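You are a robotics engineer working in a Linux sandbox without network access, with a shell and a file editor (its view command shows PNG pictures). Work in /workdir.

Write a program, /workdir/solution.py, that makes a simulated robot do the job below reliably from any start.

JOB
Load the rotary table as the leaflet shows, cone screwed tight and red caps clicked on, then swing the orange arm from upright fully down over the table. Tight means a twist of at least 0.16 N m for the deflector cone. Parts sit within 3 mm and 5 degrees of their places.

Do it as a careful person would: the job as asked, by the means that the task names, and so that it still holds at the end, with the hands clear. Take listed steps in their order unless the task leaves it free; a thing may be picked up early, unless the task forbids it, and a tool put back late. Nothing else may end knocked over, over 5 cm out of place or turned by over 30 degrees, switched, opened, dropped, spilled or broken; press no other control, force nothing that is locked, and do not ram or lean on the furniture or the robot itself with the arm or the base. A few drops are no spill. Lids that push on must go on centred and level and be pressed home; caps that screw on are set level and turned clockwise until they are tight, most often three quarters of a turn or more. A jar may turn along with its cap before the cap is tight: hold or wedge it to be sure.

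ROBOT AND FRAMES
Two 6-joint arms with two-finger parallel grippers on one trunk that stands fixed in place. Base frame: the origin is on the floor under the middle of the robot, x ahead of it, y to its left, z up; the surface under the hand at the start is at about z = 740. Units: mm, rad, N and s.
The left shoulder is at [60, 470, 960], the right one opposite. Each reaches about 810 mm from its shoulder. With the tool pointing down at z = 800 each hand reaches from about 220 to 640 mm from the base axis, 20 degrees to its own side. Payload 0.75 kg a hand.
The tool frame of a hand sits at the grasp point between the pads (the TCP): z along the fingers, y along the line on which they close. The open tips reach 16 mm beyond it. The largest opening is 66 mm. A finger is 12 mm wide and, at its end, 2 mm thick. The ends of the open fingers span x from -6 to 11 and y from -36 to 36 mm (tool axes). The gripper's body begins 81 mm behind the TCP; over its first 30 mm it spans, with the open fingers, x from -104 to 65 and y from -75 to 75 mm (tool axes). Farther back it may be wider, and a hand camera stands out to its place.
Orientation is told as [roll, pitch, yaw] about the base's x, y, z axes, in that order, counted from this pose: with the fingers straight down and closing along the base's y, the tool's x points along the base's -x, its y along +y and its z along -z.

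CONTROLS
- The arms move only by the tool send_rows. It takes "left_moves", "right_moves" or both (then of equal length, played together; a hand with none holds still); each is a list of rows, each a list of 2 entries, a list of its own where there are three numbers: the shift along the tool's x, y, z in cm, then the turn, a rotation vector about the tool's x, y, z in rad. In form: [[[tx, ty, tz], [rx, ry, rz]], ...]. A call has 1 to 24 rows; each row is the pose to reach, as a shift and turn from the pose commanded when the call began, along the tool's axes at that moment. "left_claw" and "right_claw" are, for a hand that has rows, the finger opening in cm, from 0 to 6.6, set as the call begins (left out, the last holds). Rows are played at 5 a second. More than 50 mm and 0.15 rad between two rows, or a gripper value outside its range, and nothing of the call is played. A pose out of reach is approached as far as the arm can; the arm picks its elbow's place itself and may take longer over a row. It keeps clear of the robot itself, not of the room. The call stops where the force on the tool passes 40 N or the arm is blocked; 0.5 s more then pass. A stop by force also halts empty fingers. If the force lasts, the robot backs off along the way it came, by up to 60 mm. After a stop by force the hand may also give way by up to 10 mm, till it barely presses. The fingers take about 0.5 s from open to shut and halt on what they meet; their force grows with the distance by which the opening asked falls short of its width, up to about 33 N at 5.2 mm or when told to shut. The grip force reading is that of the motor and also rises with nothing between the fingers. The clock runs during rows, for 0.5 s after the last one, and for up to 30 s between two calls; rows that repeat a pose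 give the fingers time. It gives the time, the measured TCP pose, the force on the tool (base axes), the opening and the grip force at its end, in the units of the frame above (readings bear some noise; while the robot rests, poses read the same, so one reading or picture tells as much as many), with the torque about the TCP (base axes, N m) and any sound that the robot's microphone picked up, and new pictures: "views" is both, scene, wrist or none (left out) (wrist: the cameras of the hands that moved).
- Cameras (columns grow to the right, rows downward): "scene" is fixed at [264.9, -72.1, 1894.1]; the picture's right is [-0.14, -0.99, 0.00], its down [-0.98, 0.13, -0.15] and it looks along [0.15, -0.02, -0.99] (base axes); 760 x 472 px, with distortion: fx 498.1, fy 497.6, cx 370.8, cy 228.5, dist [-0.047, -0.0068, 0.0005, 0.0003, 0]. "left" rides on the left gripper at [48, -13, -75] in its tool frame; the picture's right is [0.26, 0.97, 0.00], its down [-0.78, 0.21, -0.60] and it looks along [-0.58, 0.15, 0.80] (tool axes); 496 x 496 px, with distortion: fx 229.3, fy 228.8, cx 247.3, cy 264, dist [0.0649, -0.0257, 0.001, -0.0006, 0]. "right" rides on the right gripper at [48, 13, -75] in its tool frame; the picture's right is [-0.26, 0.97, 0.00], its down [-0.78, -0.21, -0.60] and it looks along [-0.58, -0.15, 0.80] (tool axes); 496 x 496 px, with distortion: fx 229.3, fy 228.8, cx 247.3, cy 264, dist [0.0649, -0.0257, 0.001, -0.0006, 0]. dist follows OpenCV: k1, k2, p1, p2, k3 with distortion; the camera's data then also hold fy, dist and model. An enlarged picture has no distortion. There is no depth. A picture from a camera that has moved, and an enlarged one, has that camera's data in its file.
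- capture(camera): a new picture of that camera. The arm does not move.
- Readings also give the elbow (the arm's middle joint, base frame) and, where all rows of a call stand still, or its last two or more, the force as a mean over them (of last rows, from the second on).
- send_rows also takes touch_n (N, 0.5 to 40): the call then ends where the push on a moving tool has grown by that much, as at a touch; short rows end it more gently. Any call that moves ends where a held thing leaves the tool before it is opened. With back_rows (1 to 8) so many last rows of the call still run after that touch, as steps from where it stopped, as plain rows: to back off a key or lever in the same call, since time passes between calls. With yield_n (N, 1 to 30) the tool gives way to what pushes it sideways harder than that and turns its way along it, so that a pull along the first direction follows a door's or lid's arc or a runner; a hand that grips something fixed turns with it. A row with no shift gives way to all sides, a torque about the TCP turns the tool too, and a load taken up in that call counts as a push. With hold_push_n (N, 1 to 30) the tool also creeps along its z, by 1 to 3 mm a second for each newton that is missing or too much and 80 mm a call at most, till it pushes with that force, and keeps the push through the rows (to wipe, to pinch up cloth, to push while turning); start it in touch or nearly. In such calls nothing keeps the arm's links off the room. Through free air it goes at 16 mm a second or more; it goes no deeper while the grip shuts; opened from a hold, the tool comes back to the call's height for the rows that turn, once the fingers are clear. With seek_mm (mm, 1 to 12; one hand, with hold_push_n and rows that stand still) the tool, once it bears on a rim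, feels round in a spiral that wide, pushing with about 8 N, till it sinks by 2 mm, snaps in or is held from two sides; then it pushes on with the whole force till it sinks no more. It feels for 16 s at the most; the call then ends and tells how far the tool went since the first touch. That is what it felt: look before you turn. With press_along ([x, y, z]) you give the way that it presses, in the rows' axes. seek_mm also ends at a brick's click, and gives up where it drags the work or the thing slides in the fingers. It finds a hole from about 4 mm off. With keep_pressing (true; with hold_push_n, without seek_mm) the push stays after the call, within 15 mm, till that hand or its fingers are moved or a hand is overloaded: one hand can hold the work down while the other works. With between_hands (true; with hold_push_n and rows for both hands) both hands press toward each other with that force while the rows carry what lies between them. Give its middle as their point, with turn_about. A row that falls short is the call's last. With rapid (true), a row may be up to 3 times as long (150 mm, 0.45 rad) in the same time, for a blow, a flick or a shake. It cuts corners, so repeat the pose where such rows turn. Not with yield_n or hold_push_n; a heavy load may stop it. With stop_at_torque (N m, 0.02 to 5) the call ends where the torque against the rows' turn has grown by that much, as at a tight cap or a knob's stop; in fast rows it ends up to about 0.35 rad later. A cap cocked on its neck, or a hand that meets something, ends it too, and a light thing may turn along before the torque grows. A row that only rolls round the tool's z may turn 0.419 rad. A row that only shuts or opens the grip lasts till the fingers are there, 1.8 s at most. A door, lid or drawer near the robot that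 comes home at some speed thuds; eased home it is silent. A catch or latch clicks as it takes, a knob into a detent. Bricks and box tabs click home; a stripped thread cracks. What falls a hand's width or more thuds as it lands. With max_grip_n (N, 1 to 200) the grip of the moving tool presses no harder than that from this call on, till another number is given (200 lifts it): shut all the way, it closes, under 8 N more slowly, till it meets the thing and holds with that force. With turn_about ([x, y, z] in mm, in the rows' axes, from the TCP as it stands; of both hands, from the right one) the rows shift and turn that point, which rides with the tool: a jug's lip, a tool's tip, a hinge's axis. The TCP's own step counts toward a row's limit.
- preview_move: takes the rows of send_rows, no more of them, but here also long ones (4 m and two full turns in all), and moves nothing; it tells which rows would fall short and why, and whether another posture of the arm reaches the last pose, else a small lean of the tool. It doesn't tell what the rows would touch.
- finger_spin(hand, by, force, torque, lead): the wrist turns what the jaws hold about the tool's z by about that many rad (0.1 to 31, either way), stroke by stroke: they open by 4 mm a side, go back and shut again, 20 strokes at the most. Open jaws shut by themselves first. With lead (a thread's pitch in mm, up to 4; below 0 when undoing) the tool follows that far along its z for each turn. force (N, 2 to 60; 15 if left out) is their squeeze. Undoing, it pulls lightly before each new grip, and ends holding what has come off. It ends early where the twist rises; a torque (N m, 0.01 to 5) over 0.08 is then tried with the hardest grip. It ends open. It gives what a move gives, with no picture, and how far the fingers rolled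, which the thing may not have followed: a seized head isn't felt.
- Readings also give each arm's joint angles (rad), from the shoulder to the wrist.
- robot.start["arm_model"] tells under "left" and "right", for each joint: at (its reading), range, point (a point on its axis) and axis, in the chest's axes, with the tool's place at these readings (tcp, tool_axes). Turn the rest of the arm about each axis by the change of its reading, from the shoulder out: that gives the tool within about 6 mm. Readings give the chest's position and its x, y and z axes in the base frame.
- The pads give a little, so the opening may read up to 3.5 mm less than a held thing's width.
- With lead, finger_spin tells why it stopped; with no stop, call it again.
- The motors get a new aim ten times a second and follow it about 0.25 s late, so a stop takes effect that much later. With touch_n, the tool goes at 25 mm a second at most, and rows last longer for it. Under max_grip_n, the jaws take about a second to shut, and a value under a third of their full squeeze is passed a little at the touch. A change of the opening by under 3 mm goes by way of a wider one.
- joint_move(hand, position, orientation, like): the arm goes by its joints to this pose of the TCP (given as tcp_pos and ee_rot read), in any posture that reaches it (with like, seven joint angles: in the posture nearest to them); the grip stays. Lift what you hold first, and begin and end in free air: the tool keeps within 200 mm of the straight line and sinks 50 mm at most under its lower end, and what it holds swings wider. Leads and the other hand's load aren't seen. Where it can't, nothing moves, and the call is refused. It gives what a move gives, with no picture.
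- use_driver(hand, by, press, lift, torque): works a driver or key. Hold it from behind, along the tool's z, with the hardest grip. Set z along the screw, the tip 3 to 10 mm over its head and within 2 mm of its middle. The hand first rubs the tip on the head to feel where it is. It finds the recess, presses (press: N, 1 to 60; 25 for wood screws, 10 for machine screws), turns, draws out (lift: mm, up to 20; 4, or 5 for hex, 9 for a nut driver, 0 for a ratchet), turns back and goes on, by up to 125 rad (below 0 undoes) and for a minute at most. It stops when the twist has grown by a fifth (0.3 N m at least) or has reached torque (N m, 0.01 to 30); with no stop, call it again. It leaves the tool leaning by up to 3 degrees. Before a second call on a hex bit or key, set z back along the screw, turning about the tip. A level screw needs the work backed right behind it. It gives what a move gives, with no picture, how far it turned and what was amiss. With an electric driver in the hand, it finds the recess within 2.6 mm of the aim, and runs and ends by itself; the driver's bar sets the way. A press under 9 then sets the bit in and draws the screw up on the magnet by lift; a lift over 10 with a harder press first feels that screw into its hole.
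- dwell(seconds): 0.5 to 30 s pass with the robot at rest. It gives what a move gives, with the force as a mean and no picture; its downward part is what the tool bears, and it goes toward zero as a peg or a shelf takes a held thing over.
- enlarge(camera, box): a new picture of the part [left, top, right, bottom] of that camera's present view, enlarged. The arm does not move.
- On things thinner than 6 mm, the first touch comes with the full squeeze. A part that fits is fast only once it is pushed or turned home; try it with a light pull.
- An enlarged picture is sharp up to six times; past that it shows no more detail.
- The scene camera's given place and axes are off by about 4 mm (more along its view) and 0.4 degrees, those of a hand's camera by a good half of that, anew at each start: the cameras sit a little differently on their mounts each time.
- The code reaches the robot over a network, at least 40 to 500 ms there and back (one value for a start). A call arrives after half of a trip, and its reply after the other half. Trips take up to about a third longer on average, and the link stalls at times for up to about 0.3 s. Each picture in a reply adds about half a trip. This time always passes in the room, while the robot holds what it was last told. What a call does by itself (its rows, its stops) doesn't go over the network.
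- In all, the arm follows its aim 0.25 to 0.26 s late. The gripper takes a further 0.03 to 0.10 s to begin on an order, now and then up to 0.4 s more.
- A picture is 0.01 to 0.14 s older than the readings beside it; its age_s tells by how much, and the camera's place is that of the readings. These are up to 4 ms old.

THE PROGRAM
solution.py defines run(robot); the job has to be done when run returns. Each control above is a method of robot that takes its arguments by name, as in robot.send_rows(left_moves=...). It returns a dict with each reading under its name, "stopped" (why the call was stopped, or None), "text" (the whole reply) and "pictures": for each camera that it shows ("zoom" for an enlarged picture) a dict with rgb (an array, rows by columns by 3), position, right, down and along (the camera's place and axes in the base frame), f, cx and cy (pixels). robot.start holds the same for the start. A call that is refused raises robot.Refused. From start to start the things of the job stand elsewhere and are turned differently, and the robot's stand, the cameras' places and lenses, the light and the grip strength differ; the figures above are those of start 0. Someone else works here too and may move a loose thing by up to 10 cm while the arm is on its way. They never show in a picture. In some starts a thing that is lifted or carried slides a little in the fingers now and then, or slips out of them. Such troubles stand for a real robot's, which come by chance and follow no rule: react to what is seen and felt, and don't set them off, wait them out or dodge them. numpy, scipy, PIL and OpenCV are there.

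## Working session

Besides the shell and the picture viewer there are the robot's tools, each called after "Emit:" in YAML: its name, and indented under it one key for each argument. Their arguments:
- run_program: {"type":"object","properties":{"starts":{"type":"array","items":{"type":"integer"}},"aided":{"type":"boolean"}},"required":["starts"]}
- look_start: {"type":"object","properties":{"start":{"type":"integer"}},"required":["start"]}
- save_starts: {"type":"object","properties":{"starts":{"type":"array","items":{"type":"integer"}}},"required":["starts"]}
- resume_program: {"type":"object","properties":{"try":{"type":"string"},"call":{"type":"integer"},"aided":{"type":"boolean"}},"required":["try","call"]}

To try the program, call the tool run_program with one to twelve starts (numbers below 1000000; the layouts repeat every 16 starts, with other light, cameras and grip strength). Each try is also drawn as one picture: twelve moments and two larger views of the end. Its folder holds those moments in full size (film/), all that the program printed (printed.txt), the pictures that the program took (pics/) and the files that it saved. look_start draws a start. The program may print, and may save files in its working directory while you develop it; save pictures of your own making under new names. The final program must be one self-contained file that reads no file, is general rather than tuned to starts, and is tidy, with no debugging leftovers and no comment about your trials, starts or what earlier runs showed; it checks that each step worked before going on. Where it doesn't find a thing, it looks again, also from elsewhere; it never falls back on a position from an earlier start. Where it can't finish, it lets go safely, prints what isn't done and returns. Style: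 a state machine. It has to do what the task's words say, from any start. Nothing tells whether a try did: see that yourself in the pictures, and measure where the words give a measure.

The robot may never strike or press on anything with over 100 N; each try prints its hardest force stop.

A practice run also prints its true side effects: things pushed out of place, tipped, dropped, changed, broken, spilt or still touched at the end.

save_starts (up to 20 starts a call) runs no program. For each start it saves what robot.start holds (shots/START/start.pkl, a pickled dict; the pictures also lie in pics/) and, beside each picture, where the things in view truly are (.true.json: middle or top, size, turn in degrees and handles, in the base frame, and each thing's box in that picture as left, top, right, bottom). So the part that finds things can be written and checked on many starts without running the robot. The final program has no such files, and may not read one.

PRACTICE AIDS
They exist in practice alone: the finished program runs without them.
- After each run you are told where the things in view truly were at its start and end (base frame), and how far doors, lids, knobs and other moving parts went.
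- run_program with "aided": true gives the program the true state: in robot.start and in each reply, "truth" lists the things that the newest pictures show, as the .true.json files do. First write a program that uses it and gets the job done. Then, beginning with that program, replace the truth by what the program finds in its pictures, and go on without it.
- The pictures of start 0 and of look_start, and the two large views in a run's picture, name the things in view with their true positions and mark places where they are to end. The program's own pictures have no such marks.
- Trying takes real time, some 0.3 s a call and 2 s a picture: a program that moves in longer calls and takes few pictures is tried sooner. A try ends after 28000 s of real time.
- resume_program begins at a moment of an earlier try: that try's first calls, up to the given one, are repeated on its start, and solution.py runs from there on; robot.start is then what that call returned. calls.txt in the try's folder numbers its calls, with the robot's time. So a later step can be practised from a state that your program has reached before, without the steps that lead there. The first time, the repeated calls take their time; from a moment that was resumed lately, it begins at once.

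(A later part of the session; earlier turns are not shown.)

```bash
cd /workdir; cmp solution.py dev/cache/final_1325.py && echo same; cat src/60_grasps.py
```

```text
same
# ---------------------------------------------------------------- choosing grasps

PINCH = np.array([2.5, 0.0, 12.0])  # the spot between the fingertips that holds a part, in the tool frame
FINGERTIP = 16.8
LEANS = (0.0, 0.3, 0.55, 0.7, 0.85, 1.0, 1.2, 1.5, 1.8, 2.1, 2.35)
SPINS = [pose(about_z(angle)) for angle in np.arange(24) * np.pi / 12]
LEAST_ROOM = 2.0
PICK_RISE = 48.0
PUSH_RISE = 25.0
MOST_PUSHES = 14
RELAY_COST = 7.0  # what putting a part down on the way is worth, in the measure of Reach.cost


class Grip:
    """A way to hold a part: pinched at a height and aside from its axis, the tool leaning against that axis."""

    def __init__(self, shape, height, lean, aside=0.0):
        axes = hand_axes(0.0, lean).T
        self.held = pose(axes, PINCH - axes @ [aside, 0, height])
        self.width = 2 * shape.radius_at(shape.pinches[0])
        self.cost = 2.5 * abs(lean) + 1.5 * (lean < 0) + 0.7 * (height != shape.pinches[0])


GRIPS = {shape: [Grip(shape, height, lean) for height in shape.pinches for lean in {s * a for a in LEANS for s in (1, -1)}]
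         for shape in NEEDED}
STICK_GRIPS = [Grip(ARBOR, 54.0, lean) for lean in np.linspace(-1.2, 1.2, 13)]


class Reach:
    """A tool pose at which an arm takes or leaves a part. It comes straight in from hover, which lies away from there."""

    def __init__(self, arm, tool, away, opening, room, cost):
        self.arm, self.tool, self.away, self.opening, self.room, self.cost = arm, tool, away, opening, room, cost
        self.hover = arm.joints(shifted(tool, away))


def strain(q):
    """How ill a posture suits fine work."""
    if q is None or q[2] < 0.45 or abs(q[4]) < 0.2 or joint_room(q * [1, 0, 1, 1, 1, 1]) < 0.15:
        return np.inf
    return (15 * max(q[1] - 1.1, 0) + 5 * max(1.0 - q[2], 0) + 20 * max(0.6 - q[2], 0) + 1.2 * abs(q[3])
            + 6 * max(0.6 - abs(q[4]), 0) + 0.25 * abs(q[5]))


def strain_along(arm, tool, away, limit=np.inf):
    """The strain at a tool pose, if the arm can come there straight from away."""
    low = arm.joints(tool) if tool[2, 2] < -0.3 else None
    if strain(low) >= limit:
        return np.inf
    high = arm.joints(shifted(tool, away))
    return strain(low) if strain(high) < np.inf and high[4] * low[4] > 0 and np.abs(high - low).max() < 0.6 else np.inf


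def room_along(arm, obstacles, tool, away, opening, least=LEAST_ROOM, load=None):
    room = min([obstacles.arm_clearance(arm.side, arm.joints(tool) + arm.calibration[:6]) - 3]
               + [np.dot(gap(tool, blocked), (1, 30)) - 10 for blocked in obstacles.blocked])
    for share in (0, 0.3, 0.65, 1):
        if room >= least:
            room = min(room, obstacles.clearance(arm.side, shifted(tool, share * away), opening, load))
    return room


def best_reach(arm, obstacles, placed, held, width, rise, limit=np.inf):
    """The best way for an arm to have a held part at a pose, if one costs less than limit."""
    if np.linalg.norm(placed[:3, 3] - SHOULDER[arm.side]) > 830:
        return None
    best, tools = None, placed @ np.array(SPINS) @ inverse(held)
    for cost, tool in sorted(((strain_along(arm, tool, rise * UP, limit), tool) for tool in tools), key=lambda t: t[0]):
        for spare, extra in ((14, 0.0), (8, 2.0)):
            if cost + extra < limit:
                opening = min(width + spare, FULL_OPENING)
                room = room_along(arm, obstacles, tool, rise * UP, opening)
                total = cost + extra + max(9 - room, 0) ** 2 / 8
                if total < limit and room >= LEAST_ROOM and obstacles.jaw_room(tool, opening, width) >= LEAST_ROOM:
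                    best, limit = Reach(arm, tool, rise * UP, opening, room, total), total
    return best


def best_of(arm, places, held, width, limit=np.inf):
    """Of places given as (label, obstacles, pose, rise, cost) the best one to reach, as (cost, label, reach)."""
    best = None
    for label, obstacles, placed, rise, cost in places:
        reach = best_reach(arm, obstacles, placed, held, width, rise, limit - cost)
        if reach:
            limit = cost + reach.cost
            best = limit, label, reach
    return best


def bite(shape, held, roll):
    """How deep a part's side lies within the pads of both fingers, when the hand is rolled against it."""
    radius = shape.radius_at(shape.pinches[0])
    heights = [z for z in np.arange(0, shape.height, 1.5) if abs(shape.radius_at(z) - radius) < 0.3]
    points = apply(held, np.array([(x, 0, z) for x in (-0.08 * radius, 0.08 * radius) for z in heights]))
    depth = FINGERTIP - abs(roll) * radius - points[:, 2]
    return np.minimum(depth, 5 + 0.26 * depth - np.abs(points[:, 0] - PINCH[0])).max()


def overreach(arm, tool):
    """Roughly by how many mm a tool pose lies beyond the postures that suit fine work."""
    wrist = tool[:3, 3] - WRIST_TO_TCP * tool[:3, 2] - SHOULDER[arm.side]
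    q = solve_joints(arm.side, tool)
    beyond = max(np.linalg.norm(wrist) - 600, 0) + 100 * max(tool[2, 2] + 0.3, 0)
    return beyond + (30 if q is None else 300 * max(q[1] - 1.2, 0) + 30 * max(0.25 - abs(q[4]), 0))


def leeway(arm, obstacles, tools, away, opening, load=None):
    """The least room on the ways in to tool poses, less a little for the strain.

    It is below -10 while one of the poses themselves is blocked or out of reach, the more so the worse that is.
    """
    efforts = [strain_along(arm, tool, away) for tool in tools]
    faults = sum(max(-obstacles.clearance(arm.side, tool, opening, load), 0) + (effort == np.inf) * (3 + overreach(arm, tool))
                 for tool, effort in zip(tools, efforts))
    if faults:
        return -10 - faults
    return max(min(room_along(arm, obstacles, tool, away, opening, -10, load) for tool in tools), -10) - 0.06 * max(efforts)


def best_trial(trial, low, high, random, rounds=3):
    """Of the trials, each (merit, outcome) for numbers between low and high, the outcome with the most merit."""
    def loss(x):
        return -trial(x)[0]

    bests = []
    for _ in range(rounds):
        starts = np.array(sorted(random.uniform(low, high, (500, len(low))), key=loss)[:28])
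        bests.append(differential_evolution(loss, np.c_[low, high], maxiter=45, tol=0, init=starts, polish=False, seed=random).x)
    return trial(min(bests, key=loss))[1]


def tight_pick(arm, obstacles, part, random):
    """A grip and a reach for a part in a corner, from all the ways to turn, roll and shift the hand; or None."""
    shape, placed = part.shape, part.shape.squared(part.placed)
    radius, cloud = shape.radius_at(shape.pinches[0]), part.cloud

    def trial(x):
        spin, lean, roll, slant, aside, height, play = x
        grip = Grip(shape, height, lean, aside)
        tool = placed @ pose(about_z(spin)) @ inverse(grip.held) @ pose(rot([roll, 0, 0]), PINCH) @ pose(None, -PINCH)
        points = apply(inverse(tool), cloud) - PINCH
        across = points[(points[:, 2] < 12) & (np.abs(points[:, 0]) < 12 + abs(aside)), 1]
        if tool[2, 2] > -0.3 or len(across) < 2:
            return -900, None
        tool = tool @ pose(None, [0, (across.max() + across.min()) / 2, 0])
        away = 36 * rot(slant * tool[:3, 1]) @ unit(UP - tool[:3, 1] * tool[2, 1])
        opening, effort = min(max(np.ptp(across), grip.width) + 2 * play, FULL_OPENING), strain_along(arm, tool, away)
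        if effort == np.inf:
            return -300 - overreach(arm, tool), None
        room = min(room_along(arm, obstacles, tool, away, opening, -np.inf), 2 * obstacles.jaw_room(tool, opening, grip.width))
        depth = bite(shape, grip.held, roll)
        merit = min(room, 2 * play - 3) - 1.5 * abs(roll) - 0.5 * abs(slant) - 0.06 * effort
        merit -= 0.5 * max(4.5 - depth, 0) + 4 * max(2 + radius / 12 - depth, 0)
        return merit, (grip, Reach(arm, tool, away, opening, room, -merit)) if merit > -4 else None

    high = np.array([4.0, 1.3 + min(part.tilt, 1.2), min(0.45, 5 / radius), 1.0, 7.0])
    return best_trial(trial, np.r_[-high, shape.pinches[0], 2.0], np.r_[high, shape.pinches[-1] + 7, 7.0], random)


class Push:
    """A part to be pushed along the bench by an arbor in the hand, from the first of two tool poses to the second.

    stance is how the hand is turned, leaned and rolled for it.
    """

    def __init__(self, part, grip, stance, tools, merit):
        self.part, self.grip, self.stance, self.tools, self.merit = part, grip, stance, tools, merit


def awkwardness(world, obstacles, spot):
    """How hard a spot is to get at: by its distance from the shoulders, the post in the way, and what is next to it."""
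    post = apply(world.table, HINGE)[:2]
    ways = np.array([np.linspace(shoulder[:2], spot[:2], 200) for shoulder in SHOULDER.values()])
    lengths = np.linalg.norm(ways[:, -1] - ways[:, 0], axis=1)
    detours = 2 * np.maximum(90 - np.linalg.norm(ways - post, axis=2).min(1), 0)
    return (lengths + detours).min() + 0.3 * lengths.sum() + 1.5 * max(26 - obstacles.tree.query(spot)[0], 0)


def useful_pushes(world, obstacles, part):
    """The pushes, as (direction, length, gain), that take a part to a handier spot even if it strays a little."""
    ways, steps, cloud, middle = circle(1.0, 0.0, 120), np.arange(4, 33, 4), part.cloud, part.middle
    after = np.array([[awkwardness(world, obstacles, middle + step * way) for step in steps] for way in ways])
    free = np.cumprod([[obstacles.tree.query(cloud + step * way)[0].min() > 3 for step in steps] for way in ways], axis=1)
    gains = free * (awkwardness(world, obstacles, middle) - np.maximum(np.roll(after, 3, 0), np.roll(after, -3, 0)))
    order = np.roll(np.arange(len(ways)), -np.argmax(after[:, 0]))
    return [(ways[k], steps[gains[k].argmax()], gains[k].max()) for k in order if gains[k].max() > 2]


def best_push(arm, world, part, grips, random, stance=None):
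    """The best way to push a part with the stub of an arbor, held in one of the grips and, if told, near a stance; or None."""
    floor, middle, hull = world.floor(part.middle), part.middle, part.hull
    obstacles = Obstacles([world.obstacles(part).near(middle, 380)], floor)
    outward = np.arctan2(*(middle - SHOULDER[arm.side])[1::-1])
    useful = useful_pushes(world, obstacles, part)

    def trial(x):
        choice, holding, share, rise, turn, lean, roll = x
        (way, length, gain), grip = useful[int(choice)], grips[int(holding)]
        hand = pose(hand_axes(outward + turn, lean) @ about_z(roll))
        stub = apply(hand @ grip.held, circle(STUB_RADIUS, 0.8, 24))
        front = stub[np.argmax(stub @ way)]
        touch = shifted(hand, (middle - front - part.shape.radius * way) * [1, 1, 0] + (floor + rise - stub[:, 2].min()) * UP)
        tools = [shifted(touch, -3.5 * way), shifted(touch, share * length * way)]
        room = leeway(arm, obstacles, tools, PUSH_RISE * UP, grip.width, ARBOR.hull.moved(grip.held))
        stick = touch @ grip.held
        collar_gap = hull.distance(apply(stick, ARBOR.cloud[ARBOR.cloud[:, 2] > 16])).min()
        room = min(room, 5) + 6 * min(collar_gap - 0.5, 0) - 60 * max(stick[:3, 2] @ way, 0)
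        merit = room + (room > 0) * share * gain / 2.5 - 0.1 * rise - max(front[2] - stub[:, 2].min() + rise - 12, 0)
        return merit, Push(part, grip, x[4:], tools, merit) if room > 0 else None

    low, high = ([-1.2, 0, -np.pi], [1.2, 1.25, np.pi]) if stance is None else (stance - 0.15, stance + 0.15)
    low, high = np.r_[0, 0, 0.4, 4, low], np.r_[len(useful) - 0.01, len(grips) - 0.01, 1, 9, high]
    return best_trial(trial, low, high, random, 4 if stance is None else 1) if useful and grips else None


class Move:
    """A part to be taken with a grip and brought to a slot; on the way it may serve for a push."""

    def __init__(self, part, grip, pick, slot, cost, push=None):
        self.part, self.grip, self.pick, self.slot, self.cost, self.push = part, grip, pick, slot, cost, push
        self.arm = pick.arm


class Planner:
    """Chooses which part goes where next, by which arm and with which grip."""

    def __init__(self, world, arms):
        self.world, self.arms = world, arms
        self.setbacks = []  # the grips that have failed
        self.settled = set()  # the loose parts that can wait for their turn, or that cannot be helped
        self.pushes = 0
        self.random = np.random.default_rng(0)

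    def targets(self, part, slots):
        """For each arm, the slots as places for best_of. An arm fills first what the other one reaches worst."""
        rooms, places = [self.world.around(part, slot.placed) for slot in slots], {}
        for arm in self.arms:
            other = SHOULDER[arm.side] * [1, -1, 1]
            spans = np.array([np.linalg.norm(slot.placed[:3, 3] - other) * (slot.guide is not None) for slot in slots])
            places[arm] = [(slot, room, slot.placed, max(slot.entry + 24, 40.0), slot.cost + 0.006 * (spans.max() - span))
                           for slot, room, span in zip(slots, rooms, spans)]
        return places

    def best_move(self, parts, slots, limit=np.inf, poses=None):
        """The cheapest way to bring one of the parts, all of one shape, to one of the slots."""
        if not slots:
            return None
        shape, best, targets = parts[0].shape, None, self.targets(parts[0], slots)
        poses = poses or [shape.squared(part.placed) for part in parts]
        sources = [(part, self.world.around(part, placed), placed, PICK_RISE, 0.0) for part, placed in zip(parts, poses)]
        choices = [(grip.cost + 2.0 * self.setbacks.count(grip), grip, arm) for grip in GRIPS[shape] for arm in self.arms]
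        for base, grip, arm in sorted(choices, key=lambda choice: choice[0]):
            pick = base < limit and best_of(arm, sources, grip.held, grip.width, limit - base)
            place = pick and best_of(arm, targets[arm], grip.held, grip.width, limit - base - pick[0])
            if place:
                limit = base + pick[0] + place[0]
                best = Move(pick[1], grip, pick[2], place[1], limit)
        return best

    def can_take(self, part, world):
        placed = part.shape.squared(part.placed)
        obstacles = world.around(part, placed)
        return any(best_reach(arm, obstacles, placed, grip.held, grip.width, PICK_RISE)
                   for grip in GRIPS[part.shape] for arm in self.arms)

    def stops(self, part, tilt, clear_of=None):
        """Places on the bench where a part could rest at a tilt, handy to the arms and with room round them."""
        world, shape, centre = self.world, part.shape, self.world.table[:3, 3]
        obstacles = world.obstacles(part)
        grid = np.array(cells(centre, (260, 520), 10.0))
        room = cKDTree(obstacles.points[:, :2]).query(grid[:, :2])[0]
        inside = -world.border.distance(grid * [1, 1, 0])
        shoulders = {min(SHOULDER, key=lambda side: np.linalg.norm(SHOULDER[side] - point)) for point in (part.middle, centre)}
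        costs = (sum(np.maximum(np.linalg.norm((grid - SHOULDER[side])[:, :2], axis=1) - 470, 0) for side in shoulders)
                 + 0.2 * np.linalg.norm(grid - centre, axis=1) - 3 * np.minimum(room, 55) - 3 * np.minimum(inside, 45)) / 100
        usable = (room > shape.radius + 14) & (inside > shape.radius + 4 + 15 * (tilt > 0))
        if clear_of is not None:
            usable &= np.linalg.norm((grid - clear_of)[:, :2], axis=1) > 120
        spots, slots = [], []
        for k in np.flatnonzero(usable)[np.argsort(costs[usable])]:
            spot = np.r_[grid[k, :2], world.floor(grid[k])]
            if len(slots) < 12 + 12 * (tilt > 0) and spot[2] < BENCH_Z + 5 and all(np.linalg.norm(spot - s) > 45 for s in spots):
                spots.append(spot)
                poses = [shape.resting(tilt, heading, spot) for heading in (np.arange(8) * np.pi / 4 if tilt else [0.0])]
                slots += [Slot(shape, placed, cost=costs[k] - costs[usable].min()) for placed in poses
                          if obstacles.tree.query(apply(placed, shape.cloud))[0].min() > 8]
        return slots

    def best_relay(self, part, slots, limit=np.inf):
        """The cheapest move to a free spot from where the part can go on to one of the slots."""
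        best = None
        for tilt in part.shape.tilts[part.shape.tilts < part.tilt + 0.5] if self.can_take(part, self.world) else []:
            for stop in self.stops(part, tilt):
                first = self.best_move([part], [stop], limit - RELAY_COST)
                second = first and self.best_move([part], slots, limit - RELAY_COST - first.cost, [stop.placed])
                if second:
                    first.cost += RELAY_COST + second.cost
                    best, limit = first, first.cost - 1.5
            if best:
                break
        return best

    def put_aside(self, part, most_tilt, clear_of=None):
        """A move that sets a part down on a free spot, as nearly upright as can be."""
        moves = (self.best_move([part], self.stops(part, tilt, clear_of)) for tilt in part.shape.tilts if tilt < most_tilt)
        return next(filter(None, moves), None)

    def best_place(self, arm, part, held, width, slots):
        """Where a held part goes, as (cost, slot, reach): to one of the slots, or else to a free spot."""
        for tilt in [None, *part.shape.tilts]:
            places = slots if tilt is None else self.stops(part, tilt)
            place = places and best_of(arm, self.targets(part, places)[arm], held, width)
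            if place:
                return place
        return None

    def push_out(self, part):
        """A move that borrows an arbor to push a part out of its corner, and puts the arbor back."""
        sources = [(arbor, self.world.around(arbor, arbor.placed), arbor.placed, PICK_RISE, 0.0)
                   for arbor in self.world.loose(ARBOR) if arbor is not part and arbor.tilt < 0.2]
        moves = []
        for arm in self.arms if self.pushes < MOST_PUSHES else []:
            picks = {grip: pick for grip in STICK_GRIPS if (pick := best_of(arm, sources, grip.held, grip.width))}
            if push := best_push(arm, self.world, part, list(picks), self.random):
                _, arbor, pick = picks[push.grip]
                moves.append(Move(arbor, push.grip, pick, Slot(ARBOR, arbor.placed), -push.merit, push))
        self.pushes += 1
        return min(moves, key=lambda move: move.cost, default=None)

    def free_up(self, part, slots):
        """A move for a part that no plain grip serves: it is tipped half-way up, or taken by whatever grip has room.
        Where there is little, a neighbour is set aside, or the part is pushed to where there is more."""
        if move := self.put_aside(part, part.tilt - 0.5):
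            return move
        obstacles = self.world.around(part, part.placed)
        picks = sorted(filter(None, (tight_pick(arm, obstacles, part, self.random) for arm in self.arms)), key=lambda found: found[1].cost)
        move = next((Move(part, grip, pick, place[1], pick.cost) for (grip, pick), places in product(picks, ([], slots))
                     if (place := self.best_place(pick.arm, part, grip.held, grip.width, places))), None)
        for other in sorted(self.world.loose(), key=lambda other: np.linalg.norm(other.middle - part.middle))[1:]:
            if not (move and move.cost < -3.5) and np.linalg.norm(other.middle - part.middle) < 90:
                if aside := self.put_aside(other, other.tilt + 0.5, part.middle):
                    return aside
        return move if move and move.cost < 1.0 else self.push_out(part) or move

    def is_urgent(self, part):
        """Whether a loose part lies on the rotary table, or could not be taken once that is loaded."""
        if self.world.floor(part.middle) == DISC_Z:
            return True
        later = copy(self.world)
        last = next(k for k, step in enumerate(later.steps) if any(slot.shape is part.shape for slot in step))
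        later.parts = [Part(slot.shape, slot.placed) for step in later.steps[:last + 1] for slot in step]
        return np.linalg.norm(part.middle - later.table[:3, 3]) < 300 and not self.can_take(part, later)

    def next_move(self):
        """What to carry next, or None where nothing can be done."""
        slots = {shape: [slot for slot in self.world.open_slots() if slot.shape is shape] for shape in NEEDED}
        for part in [part for part in self.world.loose() if part not in self.settled]:
            if not self.is_urgent(part):
                self.settled.add(part)
            elif move := (self.best_move([part], slots[part.shape]) or self.put_aside(part, part.tilt + 0.5)
                          or self.free_up(part, slots[part.shape])):
                return move
        self.settled.update(self.world.loose())
        best, due = None, [part for part in self.world.loose() if slots[part.shape]]
        for shape in NEEDED:
            if parts := self.world.loose(shape):
                best = self.best_move(parts, slots[shape], best.cost if best else np.inf) or best
        for part in due:
            if not best or (best.cost > RELAY_COST + 4 and best.slot.guide):
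                best = self.best_relay(part, slots[part.shape], best.cost if best else np.inf) or best
        return best or next(filter(None, (self.free_up(part, slots[part.shape]) for part in due)), None)
```

View /workdir/runs/037_start57/film.png

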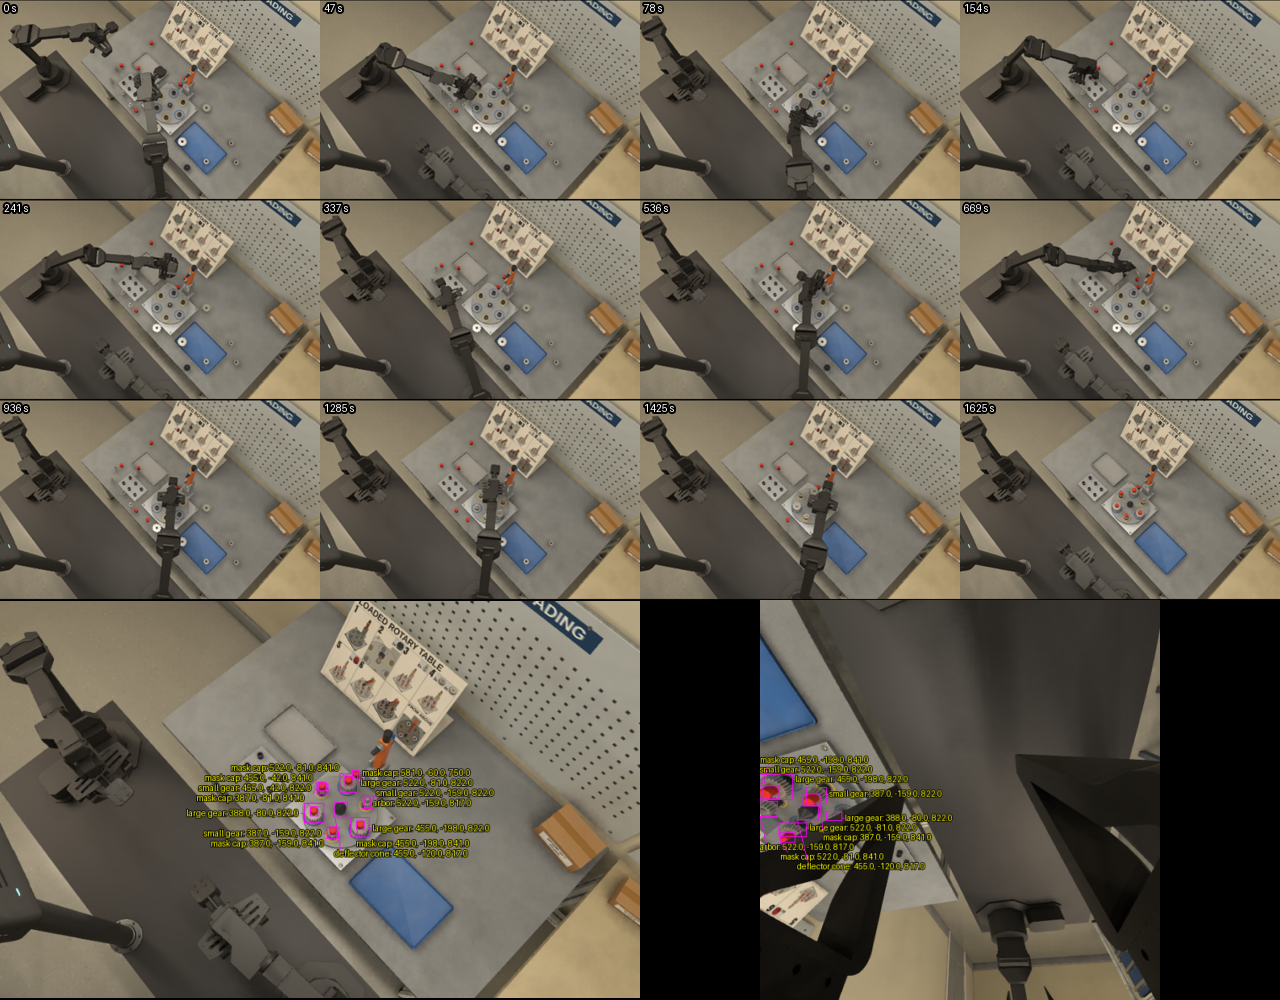

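View /workdir/runs/037_start61/film.png

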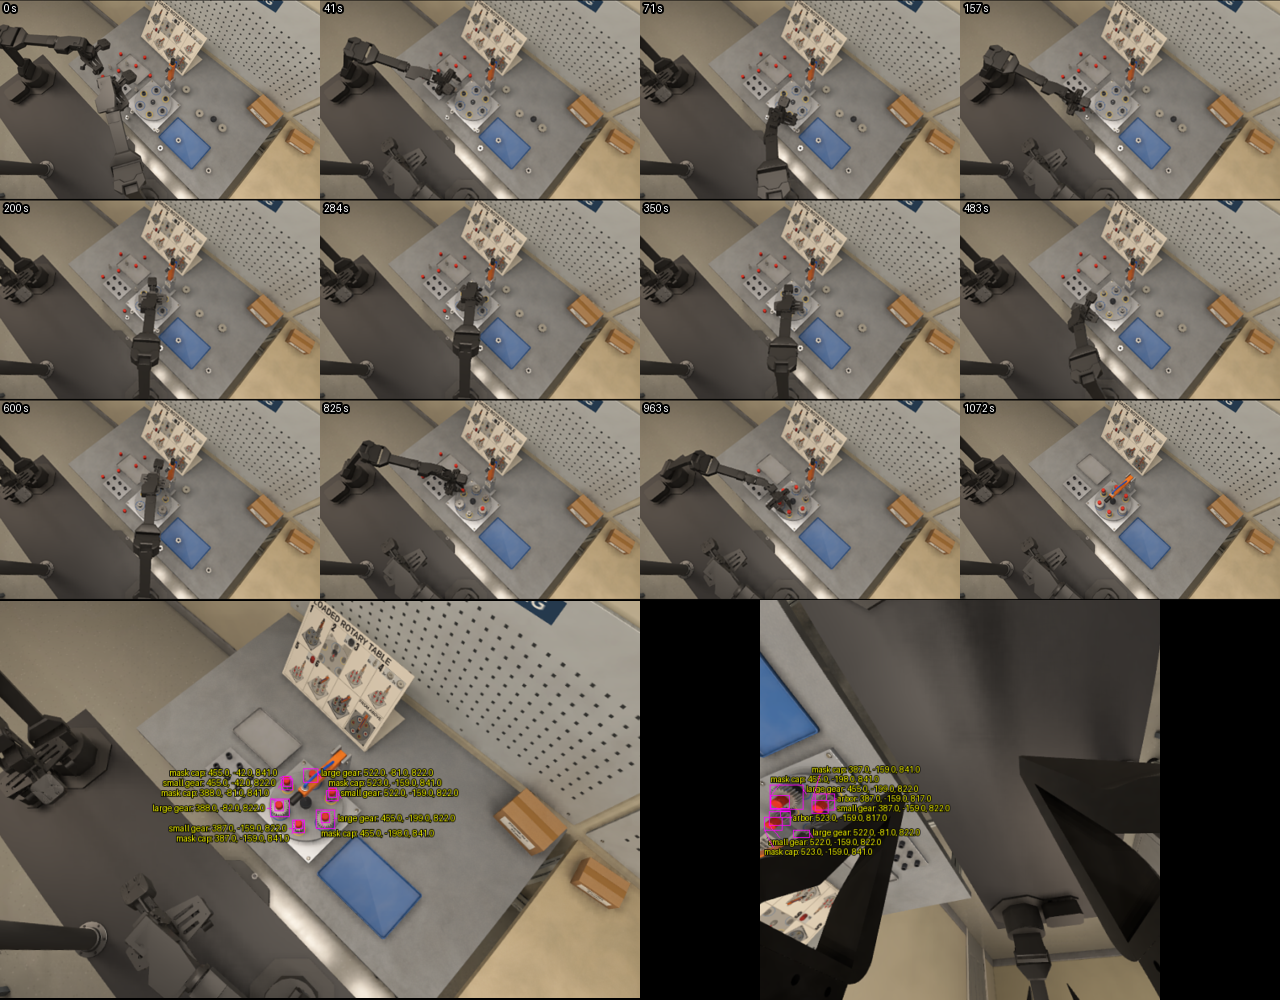

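View /workdir/runs/037_start62/film.png

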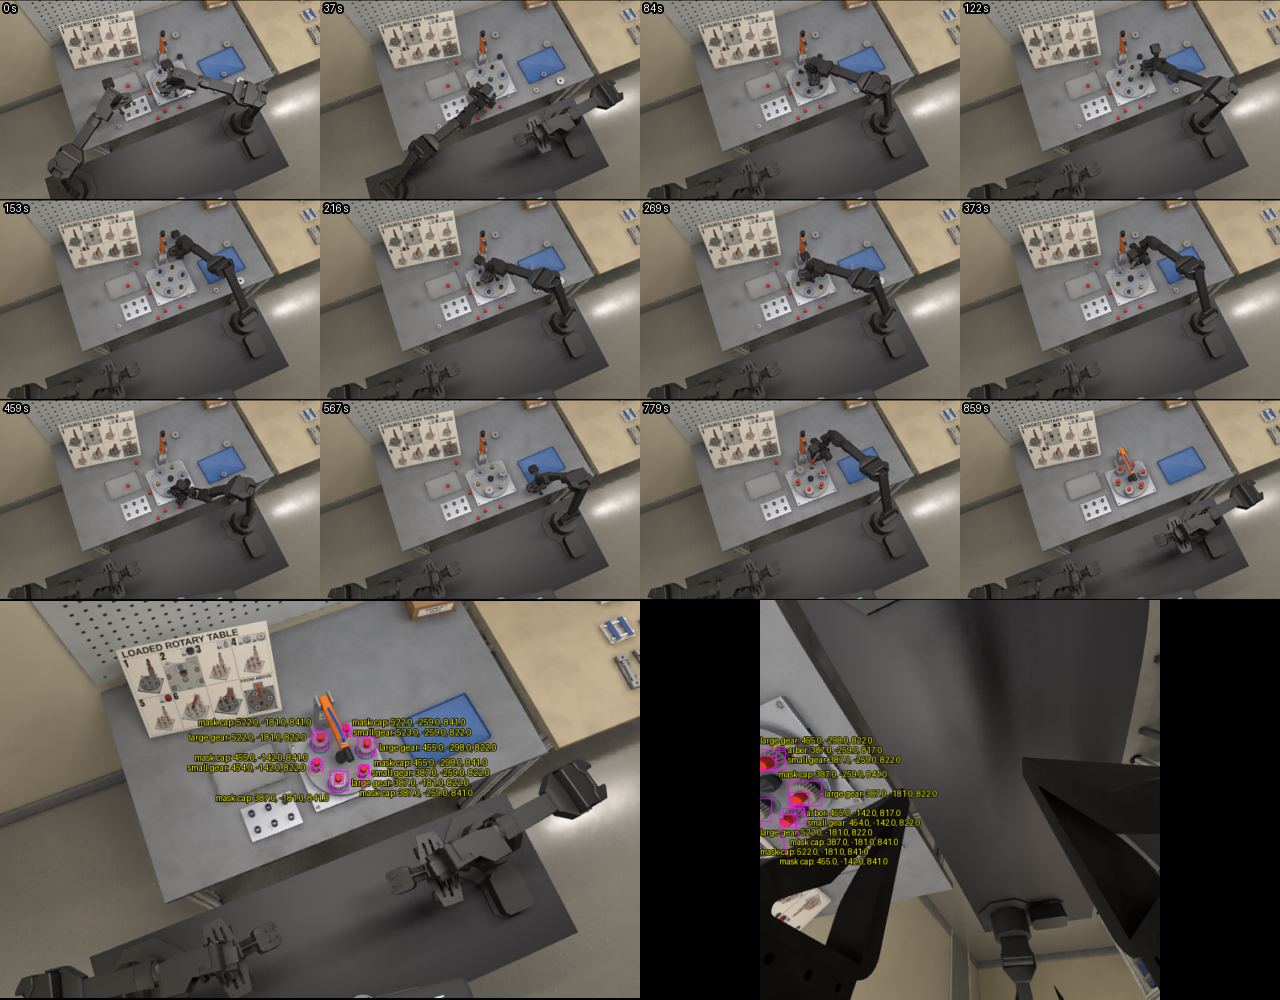

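```bash
cd /workdir; nproc; cat dev/lib.py; ls -t dev | head -20; ls runs/030_start41/snap | wc -l; grep -n -i "push\|choose\|Move" runs/030_start41/log.txt | cut -c1-200 | head -50; awk '{t=$2; if (t-p>9) print $0, "gap", t-p; p=t}' runs/037_start57/calls.txt | head -60
```

```text
2
"""Dev: loads all source parts and the hooks into one namespace."""
import glob, sys
sys.path.insert(0,'/workdir/dev')
for _f in sorted(glob.glob('/workdir/src/*.py'))+['/workdir/dev/hooks.py']:
    exec(compile(open(_f).read(), _f, 'exec'))
import rec, lib as _lib
def rpose(r,side): return pose(Rotation.from_euler('xyz',r[side+'_ee_rot']).as_matrix()@DOWN, r[side+'_tcp_pos'])
def rq(r,side): return np.delete(r[side+'_joint angles'],2)*JOINT_SIGN[side]
class Replay:
    """Offline robot: answers picture calls with the next recorded picture."""
    class Refused(Exception): pass
    def __init__(s,d,n): s.d=d; s.R=rec.load(d); s.n=n
    def __getattr__(s,name):
        def call(**kw):
            while True:
                s.n+=1; e=s.R[s.n]
                if e[1]==name or {e[1],name}=={'capture','enlarge'}: break
            r=dict(e[3]); r['pictures']={c:rec.pic(s.d,e,c) for c in r['pictures']}
            if r['pictures']: p=list(r['pictures'].values())[0]; r['pictures']={k:p for k in ('zoom','left','right','scene')}
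            return r
        return call
def snap(d,n,name=''):
    f=sorted(glob.glob('%s/snap/%04d_*%s.pkl'%(d,n,name)))[-1]; job,state=undump(f,Replay(d,n)); _lib._S['job']=job; return job
cache
drops.py
t47.py
plan.py
hooks.py
t48.py
t46.py
t45.py
t43.py
det.py
t42.py
t41.py
t40.py
t39.py
t38.py
t37.py
t36.py
t35.py
pecks.py
t34.py
211
22:[44 100] CHOOSE 
24:[44 100] APPROACH left arbor at [-146.  363.  -19.] tilt 0 -> STOP[-146.  363.  -48.] cost -18.4 room 10.5 lean 0.80 PUSH cap [150.  63. -38.] by [-23.   2.   0.]
25:[53 144]   locate arbor score 0.44 at [-146.8  362.1  -20.5] moved [-0.63 -0.72 -1.04] turn 0.2 tilt 0.2 zoom 3.0
28:[57 152] PUSH 
29:[75 172]   in hand arbor score 0.42 at [171.4  75.6   8.9] moved [-0.43  0.2   0.8 ] turn 0.4 tilt 37.1 zoom 3.0
30:[76 172]   locate cap score 0.60 at [150.3  63.6 -38. ] moved [-0.04  0.26 -0.07] turn 0.4 tilt 0.1 zoom 3.8
31:[76 172]   push [150.3   63.58 -38.  ] [-22.62   6.06   0.  ] 19.43
37:[104 218]   in hand arbor score 0.35 at [-145.9  364.7   18.1] moved [-0.   -0.03 -0.02] turn 0.2 tilt 0.2 zoom 3.0
40:[110 226]   locate arbor score 0.44 at [-148.3  363.4  -20.6] moved [-2.15  0.57 -1.08] turn 0.2 tilt 0.2 zoom 3.0
62:[128 237] CHOOSE 
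64:[128 237] APPROACH right arbor at [-164.  164.  -19.] tilt 0 -> STOP[-164.  164.  -48.] cost -5.7 room 29.4 lean 0.20 PUSH cap [200.  69. -38.] by [ 3. 17.  0.]
65:[130 275]   locate arbor score 0.43 at [-165.   162.5  -21.2] moved [-0.66 -1.04 -1.69] turn 0.4 tilt 0.3 zoom 5.1
68:[134 284] PUSH 
69:[136 289]   in hand arbor score 0.44 at [178.4  54.    7.5] moved [ 0.4   0.04 -0.21] turn 0.9 tilt 41.4 zoom 3.0
70:[137 289]   locate cap score 0.61 at [200.1  70.3 -37.4] moved [0.07 1.3  0.59] turn 0.7 tilt 0.4 zoom 5.1
71:[137 289]   push [200.1   70.33 -37.35] [ 3.37 21.3   0.  ] 5.92
77:[146 320]   in hand arbor score 0.27 at [-164.2  161.8   17.4] moved [0.11 0.1  0.15] turn 0.4 tilt 0.4 zoom 3.0
78:[146 320]   in hand arbor score 0.27 at [-164.2  161.8   17.4] moved [0.11 0.1  0.15] turn 0.4 tilt 0.4 zoom 3.0
81:[152 328]   locate arbor score 0.43 at [-165.   162.3  -21.3] moved [-0.71 -1.23 -1.87] turn 0.4 tilt 0.3 zoom 5.1
103:[163 334] CHOOSE 
106:[166 363]   locate cap score 0.43 at [128.8  68.2 -37.6] moved [0.04 0.24 0.29] turn 0.0 tilt 0.1 zoom 4.7
111:[173 375]   in hand cap score 0.49 at [-151.5   29.2    0.5] moved [-0.49  0.38  0.76] turn 1.3 tilt 1.2 zoom 3.0
114:[179 383]   locate cap score 0.62 at [-149.5   30.5  -37.7] moved [ 0.54  0.5  -0.03] turn 0.1 tilt 0.1 zoom 4.3
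115:[179 383] CHOOSE 
117:[179 383] APPROACH left arbor at [-146.  252.  -19.] tilt 0 -> STOP[-146.  252.  -48.] cost -8.3 room 28.1 lean 0.60 PUSH cap [204.  85. -38.] by [-18.  -8.   0.]
118:[182 422]   locate arbor score 0.47 at [-146.8  251.5  -19.7] moved [-0.34 -0.53 -0.28] turn 0.3 tilt 0.2 zoom 3.9
121:[186 431] PUSH 
122:[190 440]   in hand arbor score 0.32 at [207.4 116.5  -3.2] moved [0.78 0.02 0.22] turn 0.1 tilt 57.6 zoom 3.0
123:[191 440]   locate cap score 0.58 at [203.8  85.2 -38.4] moved [-0.37  0.28 -0.48] turn 0.3 tilt 0.5 zoom 4.2
124:[191 440]   push [203.77  85.22 -38.41] [-22.07  -7.17   0.  ] 9.42
130:[199 466]   in hand arbor score 0.43 at [-146.   251.7   18.9] moved [-0.12  0.04  0.04] turn 0.2 tilt 0.0 zoom 3.0
133:[205 474]   locate arbor score 0.46 at [-147.3  251.9  -19.8] moved [-0.81 -0.13 -0.33] turn 0.4 tilt 0.3 zoom 3.8
155:[217 482] CHOOSE 
157:[217 482] APPROACH right arbor at [-165.  162.  -21.] tilt 0 -> STOP[-165.  162.  -50.] cost -14.2 room 22.1 lean -0.20 PUSH cap [186.  78. -38.] by [-9. 34.  0.]
158:[219 520]   locate arbor score 0.35 at [-164.9  161.7  -21.4] moved [ 0.13 -0.62 -0.05] turn 0.1 tilt 0.3 zoom 5.0
161:[223 529] PUSH 
162:[225 533]   in hand arbor score -0.12 at [174.2  55.1   6.3] moved [ 0.5  -1.55  2.26] turn 0.8 tilt 40.9 zoom 3.0
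163:[225 533]   in hand arbor score 0.10 at [170.7  59.2   9.1] moved [-3.57 -2.01 -2.25] turn 9.6 tilt 39.3 zoom 3.0
164:[226 533]   locate cap score 0.00 at [185.6  77.5 -37.9] moved [0. 0. 0.] turn 0.0 tilt 0.2 zoom 5.0
165:[226 533]   askew cap score 0.00 at [182.7  79.1 -37.9] moved [-2.91  1.54  0.  ] turn 14.3 tilt 14.3 zoom 5.0
166:[226 533]   push [185.64  77.53 -37.92] [-9.18 34.28  0.  ] 13.8
172:[234 566]   in hand arbor score 0.25 at [-167.4  162.8   18. ] moved [0.66 0.45 0.07] turn 0.0 tilt 0.3 zoom 3.0
173:[234 566]   in hand arbor score 0.06 at [-172.5  162.5   18.2] moved [-4.29  0.69 -1.18] turn 7.4 tilt 7.3 zoom 3.0
176:[240 574]   locate arbor score 0.36 at [-165.6  162.7  -21.4] moved [-0.57  0.41 -0.05] turn 0.1 tilt 0.4 zoom 5.0
198:[251 580] CHOOSE 
201:[257 606]   locate cap score 0.59 at [179.4 107.3 -38. ] moved [ 0.14  0.17 -0.07] turn 0.6 tilt 0.4 zoom 4.6
202:[257 606] CHOOSE 
204:[257 606] APPROACH left arbor at [-74. 406. -20.] tilt 0 -> STOP[-74. 406. -48.] cost -20.4 room 34.3 lean 1.00 PUSH cap [179. 107. -38.] by [-34.   7.   0.]
205:[271 652]   locate arbor score 0.40 at [-75.1 405.1 -20.7] moved [-0.77 -0.6  -1.1 ] turn 0.1 tilt 0.1 zoom 3.2
208:[275 661] PUSH 
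19 35.1 s send_rows gap 17.8
52 154.3 s send_rows gap 34
62 188.0 s send_rows gap 16.4
89 241.4 s send_rows gap 16.4
93 282.3 s send_rows gap 35
105 319.4 s send_rows gap 15
131 365.2 s send_rows gap 13.9
133 399.3 s send_rows gap 33.8
146 429.6 s send_rows gap 10.6
176 500.1 s send_rows gap 34.4
186 535.5 s send_rows gap 20.1
212 601.7 s send_rows gap 33.1
243 652.1 s send_rows gap 12.5
293 749.6 s send_rows gap 35.5
296 782.9 s send_rows gap 31.6
311 839.3 s send_rows gap 35.3
704 1585.9 s send_rows gap 17.5
715 1620.9 s enlarge gap 30.4
```

```bash
cd /workdir; export OMP_NUM_THREADS=1 OPENBLAS_NUM_THREADS=1; sed -n 100,112p runs/030_start41/log.txt | cut -c1-220; sed -n 208,250p runs/030_start41/log.txt | grep -v "^\s*$" | cut -c1-200 | grep -i "approach\|push\|locate cap" ; cat dev/t47.py; cat dev/t48.py; sed -n '/^class Obstacles/,/^class World/p' solution.py; sed -n '/^# ---.*the things that stay/,/^# The orange arm/p' solution.py
```

```text
[163 334]   there cap [585.   -53.26 750.06] 0.61 True
[163 334]   cpu 6
[163 334]   missing [] low [('arbor', 0.29, [-165.0, 162.0, -21.0]), ('arbor', 0.29, [-148.0, 363.0, -21.0]), ('arbor', 0.44, [31.0, 140.0, -19.0])]
[163 334] CHOOSE 
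[163 334]   cpu 13
[163 334] APPROACH left cap at [129.  68. -38.] tilt 0 -> STOP[-150.   30.  -48.] cost -0.4 room 2.1 lean 0.93 TIGHT
[166 363]   locate cap score 0.43 at [128.8  68.2 -37.6] moved [0.04 0.24 0.29] turn 0.0 tilt 0.1 zoom 4.7
[166 363] PICK 
[169 368]   at [-0.27  0.63 -0.4 ]
[171 371] CARRY 
[172 375] AIM 
[173 375]   in hand cap score 0.49 at [-151.5   29.2    0.5] moved [-0.49  0.38  0.76] turn 1.3 tilt 1.2 zoom 3.0
[173 375] PLACE 
[275 661] PUSH 
[278 665]   locate cap score 0.54 at [178.8 107.2 -38.3] moved [-0.53 -0.06 -0.3 ] turn 0.2 tilt 0.1 zoom 3.2
[278 665]   push [178.83 107.24 -38.32] [-32.42  14.43   0.  ] 21.72
[337 743] APPROACH right cone at [-170. -318.  -31.] tilt 0 -> slot[ 0.  0. 15.] cost 1.6 room 21.7 lean -0.00
"""offline: layout 9 from the real run's world, pushes with outward drift"""
from lib import *
import lib,time
lib.FIRST=None
job=snap('/workdir/runs/028_start25',46,'choose'); w=job.world; T=w.table; P=job.planner; drift=float(sys.argv[1])
for k in range(12):
    t=time.time(); m=P.next_move()
    if m is None or m.slot.guide: print('done',m and m.part.shape.name,[(p.middle-T[:3,3]).round() for p in w.loose(CAP)]); break
    if m.push:
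        q=m.push.part; out=unit((q.middle-SHOULDER[m.arm.side])*[1,1,0]); s=(m.push.tools[1]-m.push.tools[0])[:3,3]; s=s-3.5*unit(s); side=np.sign(np.cross(s,out)[2])
        real=about_z(side*drift)@s*np.cos(drift)
        print('%.0fs PUSH'%(time.time()-t),m.arm.side,(q.middle-T[:3,3]).round(),s.round(),'merit %.1f'%m.push.merit,'real',real.round(),flush=True)
        w.replace(q,Part(q.shape,shifted(q.placed,real),.3))
    else:
        print('%.0fs'%(time.time()-t),m.arm.side,m.part.shape.name,(m.part.middle-T[:3,3]).round(),'->',(m.slot.placed[:3,3]-T[:3,3]).round(),m.cost,m.pick.room,flush=True)
        w.replace(m.part,Part(m.part.shape,m.slot.placed,.3))
from lib import *
import lib,time
job=snap('/workdir/runs/028_start25',193,'choose'); w=job.world; T=w.table; P=job.planner
arm=next(a for a in P.arms if a.side==sys.argv[1]); part=max(w.loose(CAP),key=lambda p:p.middle[0]-p.middle[1])
print(arm.calibration.round(3),T[:3,3])
rnd=np.random.default_rng(1)
def test(xy,deg,length=12):
    part.placed=pose(None,T[:3,3]+[*xy,-48]); floor,middle,hull=740,part.middle,part.hull
    obstacles=Obstacles([w.obstacles(part).near(middle,380)],floor); outward=np.arctan2(*(middle-SHOULDER[arm.side])[1::-1]); way=about_z(np.radians(deg))[:,0]
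    def trial(x):
        gl,rise,turn,lean,roll=x; grip=Grip(ARBOR,52.0,gl)
        hand=pose(hand_axes(outward+turn,lean)@about_z(roll))
        stub=apply(hand@grip.held,circle(STUB_RADIUS,0.8,24)); front=stub[np.argmax(stub@way)]
        touch=shifted(hand,(middle-front-part.shape.radius*way)*[1,1,0]+(floor+rise-stub[:,2].min())*UP)
        tools=[shifted(touch,-4*way),shifted(touch,length*way)]
        room=leeway(arm,obstacles,tools,PUSH_RISE*UP,grip.width,ARBOR.hull.moved(grip.held)); stick=touch@grip.held
        cg=hull.distance(apply(stick,ARBOR.cloud[ARBOR.cloud[:,2]>16])).min()
        room=min(room,8)+6*min(cg-0.5,0)-60*max(stick[:3,2]@way,0)-max(front[2]-stub[:,2].min()+rise-12,0)
        return room,(round(room,1),np.round(x,2))
    return [best_trial(trial,[-1.3,3,-1.3,0,-np.pi],[1.3,9,1.3,1.25,np.pi],rnd,1) for _ in range(3)]
for spec in sys.argv[2:]:
    x,y,*degs=map(int,spec.split(','))
    for deg in degs:
        t=time.time(); r=test((x,y),deg); print((x,y),deg,'%.0fs'%(time.time()-t),[float(a[0]) for a in r],max(r,key=lambda a:a[0])[1],flush=True)
class Obstacles:
    """Points on the things that a hand must keep clear of; the robot counts too, and all below the floor.

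    blocked are tool poses at which a hand has met something that is not among the points.
    """

    def __init__(self, clouds, floor, blocked=()):
        self.points = np.vstack(clouds)
        self.tree = cKDTree(self.points)
        self.floor, self.blocked = floor, blocked

    def near(self, centre, radius):
        offsets = self.points - centre
        return self.points[np.einsum("ij,ij->i", offsets, offsets) < radius ** 2]

    def clearance(self, side, tool, opening, load=None):
        """The hand's distance from the nearest obstacle, up to 40 mm; the more they overlap, the further below 0.

        The fingertips may go down to the floor. load is the hull of a carried thing, in the tool frame.
        """
        corners = apply(tool, HAND_CORNERS[side])
        fingers = FINGER[0].corners + [0, opening / 2, 0]
        fingers = apply(tool, np.vstack([fingers, fingers * [1, -1, 1]] + ([load.corners] if load else [])))
        room = min(40.0, corners[:, 2].min() - self.floor - BODY_MARGIN, 5 + 4 * (fingers[:, 2].min() - self.floor),
                   *(hull.distance(np.vstack([corners, fingers])).min() - 12 for hull in ROBOT[side]))
        points = apply(inverse(tool), self.near(apply(tool, [0, 0, -90]), 180))
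        front, back = points[points[:, 2] > -100], points[points[:, 2] < -30]
        folded = np.c_[front[:, 0], np.abs(front[:, 1]) - opening / 2, front[:, 2]]
        gaps = np.concatenate([[room], *(hull.distance(folded) for hull in FINGER), load.distance(front) if load else [],
                               *(hull.distance(back) - BODY_MARGIN for hull in HAND[side])])
        return gaps.min() if gaps.min() > 0 else -np.linalg.norm(gaps[gaps < 0])

    def jaw_room(self, tool, opening, width):
        """The distance from the nearest obstacle of the space that the fingers sweep as they shut to a width."""
        x, y, z = apply(inverse(tool), self.near(tool[:3, 3], 80)).T
        swept = Hull(np.vstack([FINGER[0].corners + [0, span / 2, 0] for span in (width, opening)]))
        return swept.distance(np.c_[x, np.abs(y), z]).min(initial=40.0)

    def arm_clearance(self, side, q):
        _, joints, _ = chain(side, q)
        spine = np.linspace(joints[2], joints[3], 12)
        return min(self.tree.query(spine, distance_upper_bound=120)[0].min(), 120) - FOREARM_RADIUS


# ---------------------------------------------------------------- what is where


class Part:
    """A part with its pose in the world; slot is its place on the rotary table once it is there."""

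    def __init__(self, shape, placed, score=0.0):
        self.shape, self.placed, self.score = shape, placed, score
        self.slot = None

    @property
    def middle(self):
        return apply(self.placed, self.shape.middle)

    @property
    def cloud(self):
        return apply(self.placed, self.shape.cloud)

    @property
    def hull(self):
        return self.shape.hull.moved(self.placed)

    @property
    def solids(self):
        return [solid.moved(self.placed) for solid in self.shape.solids]

    @property
    def top(self):
        return self.placed[2, 3] + self.shape.height

    @property
    def tilt(self):
        return np.arccos(np.clip(self.placed[2, 2], -1, 1))


class Slot:
    """A place for a part. On the rotary table, guide is what it goes into or onto, and entry the height
    above the place at which it begins to do so. push is the force that seats it."""

    def __init__(self, shape, placed, guide=None, entry=0.0, push=2.0, cost=0.0):
        self.shape, self.placed, self.guide, self.entry, self.push, self.cost = shape, placed, guide, entry, push, cost


def job_steps(table):
    """The places on the rotary table, step by step as in the leaflet."""
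    def ring(shapes, z, guides, push):
        return [Slot(shape, table @ pose(None, place + z * UP), guide, guide.top - DISC_Z - z, push)
                for shape, place, guide in zip(shapes, SOCKETS, guides)]

    sockets, arbors = ([Part(shape, table @ pose(None, place + z * UP)) for place in SOCKETS] for shape, z in ((SOCKET, 0), (ARBOR, 1)))
    gears = [LARGE_GEAR if colour == "blue" else SMALL_GEAR for colour in RING_COLOUR]
    return [[Slot(CONE, table @ pose(None, THREAD_TOP * UP), Part(HUB, table), STUD_TOP - THREAD_TOP, 3.0)],
            ring([ARBOR] * 6, 1.0, sockets, 5.0), ring(gears, 26.0, arbors, 4.0), ring([CAP] * 6, 42.4, arbors, 14.0)]


class World:
# ---------------------------------------------------------------- the things that stay where they are

BENCH_Z = 740.0


def box_cloud(x, y, z, step=7.0):
    """Points on the sides and top of a box."""
    ticks = [np.linspace(a, b, int(np.ceil((b - a) / step)) + 1) for a, b in (x, y, z)]
    grid = np.stack(np.meshgrid(*ticks), -1).reshape(-1, 3)
    return grid[np.isin(grid[:, 0], x) | np.isin(grid[:, 1], y) | (grid[:, 2] == z[1])]


def drum_cloud(radius, low, high, step=4.0):
    count = max(8, int(2 * np.pi * radius / step))
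    wall = [circle(radius, z, count) for z in np.linspace(low, high, int(np.ceil((high - low) / 8)) + 1)]
    lid = [circle(r, high, max(1, int(2 * np.pi * r / 12))) for r in np.arange(0, radius - 4, 12.0)]
    return np.vstack(wall + lid)


def frame(corners, step, **look):
    corners = np.asarray(corners, float)
    return Edges.join([line(a, b, step, unit((a + b) / 2 - corners.mean(0)), **look)
                       for a, b in zip(corners, np.roll(corners, -1, 0))])


def rectangle(x, y, z, step, **look):
    return frame([(x, y, z), (-x, y, z), (-x, -y, z), (x, -y, z)], step, **look)


# The rotary table's frame sits on top of the disc, in the middle, with x towards the orange arm's post.
DISC_Z = BENCH_Z + 48.0
DISC_RADIUS = 110.0
SOCKETS = circle(78.0, 0.0, 6, np.pi / 6)
RING_COLOUR = ["blue", "yellow"] * 3
RING_RADII = {"blue": (26.1, 29.15), "yellow": (16.5, 20.1)}
SOCKET_TOP = 18.0
HUB_TOP = 12.0
THREAD_TOP = 15.2
STUD_TOP = 22.0
HINGE = np.array([140.0, 0.0, 120.0])
RINGS = Edges.join([rim(radius, 0.0, 3.0, sense=sense, layer=colour).moved(pose(None, place))
                    for place, colour in zip(SOCKETS, RING_COLOUR)
                    for radius, sense in zip(RING_RADII[colour], (1, -1))])
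PLATE, PLATE_TOP = (114.5, 124.5), -36.0
BOLTS = np.array([(x, y, PLATE_TOP) for x in (-104, 104) for y in (-114, 114)])
TABLE_KNOBS = ([drum(12.0, 0.0, SOCKET_TOP).moved(pose(None, place)) for place in SOCKETS] + [drum(14.0, 0.0, HUB_TOP)]
               + [drum(6.5, 0.0, 7.0).moved(pose(None, place)) for place in BOLTS])
TABLE_BULK = [Hull(np.vstack([circle(DISC_RADIUS, z, 32) for z in (-20, -1.5)])), box((121, 162), (-23, 23), (-40, 138)),
              box((128, 152), (-12, 12), (138, 317))]
TABLE_STROKES = ([rectangle(*PLATE, z, 4.0).points for z in (-48, PLATE_TOP)]
                 + [rectangle(27, 40, z, 4.0).points + [141, 0, 0] for z in (-48, PLATE_TOP)]
                 + [circle(DISC_RADIUS, 0, 150)]
                 + [circle(radius, 0, 60) + place for place, colour in zip(SOCKETS, RING_COLOUR) for radius in RING_RADII[colour]])
TABLE_CLOUD = np.vstack([rectangle(PLATE[0] - k, PLATE[1] - k, PLATE_TOP, 3.0 + k / 2).points for k in (0, 6)]
                        + [drum_cloud(DISC_RADIUS, -22, 0, 5.0), box_cloud((114, 168), (-40, 40), (PLATE_TOP, PLATE_TOP), 4.0),
                           box_cloud((121.5, 160.5), (-22, 22), (PLATE_TOP, 139), 5.0), box_cloud((132, 148), (-30, 30), (112, 128)),
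                           drum_cloud(14, 6, HUB_TOP), drum_cloud(4, 16, STUD_TOP)]
                        + [drum_cloud(12, 10, SOCKET_TOP) + place for place in SOCKETS]
                        + [drum_cloud(6.5, 7, 7) + place for place in BOLTS])
# The orange arm, the lever for short, with its nozzle and hose; its frame sits on the hinge with z up the bar.
```

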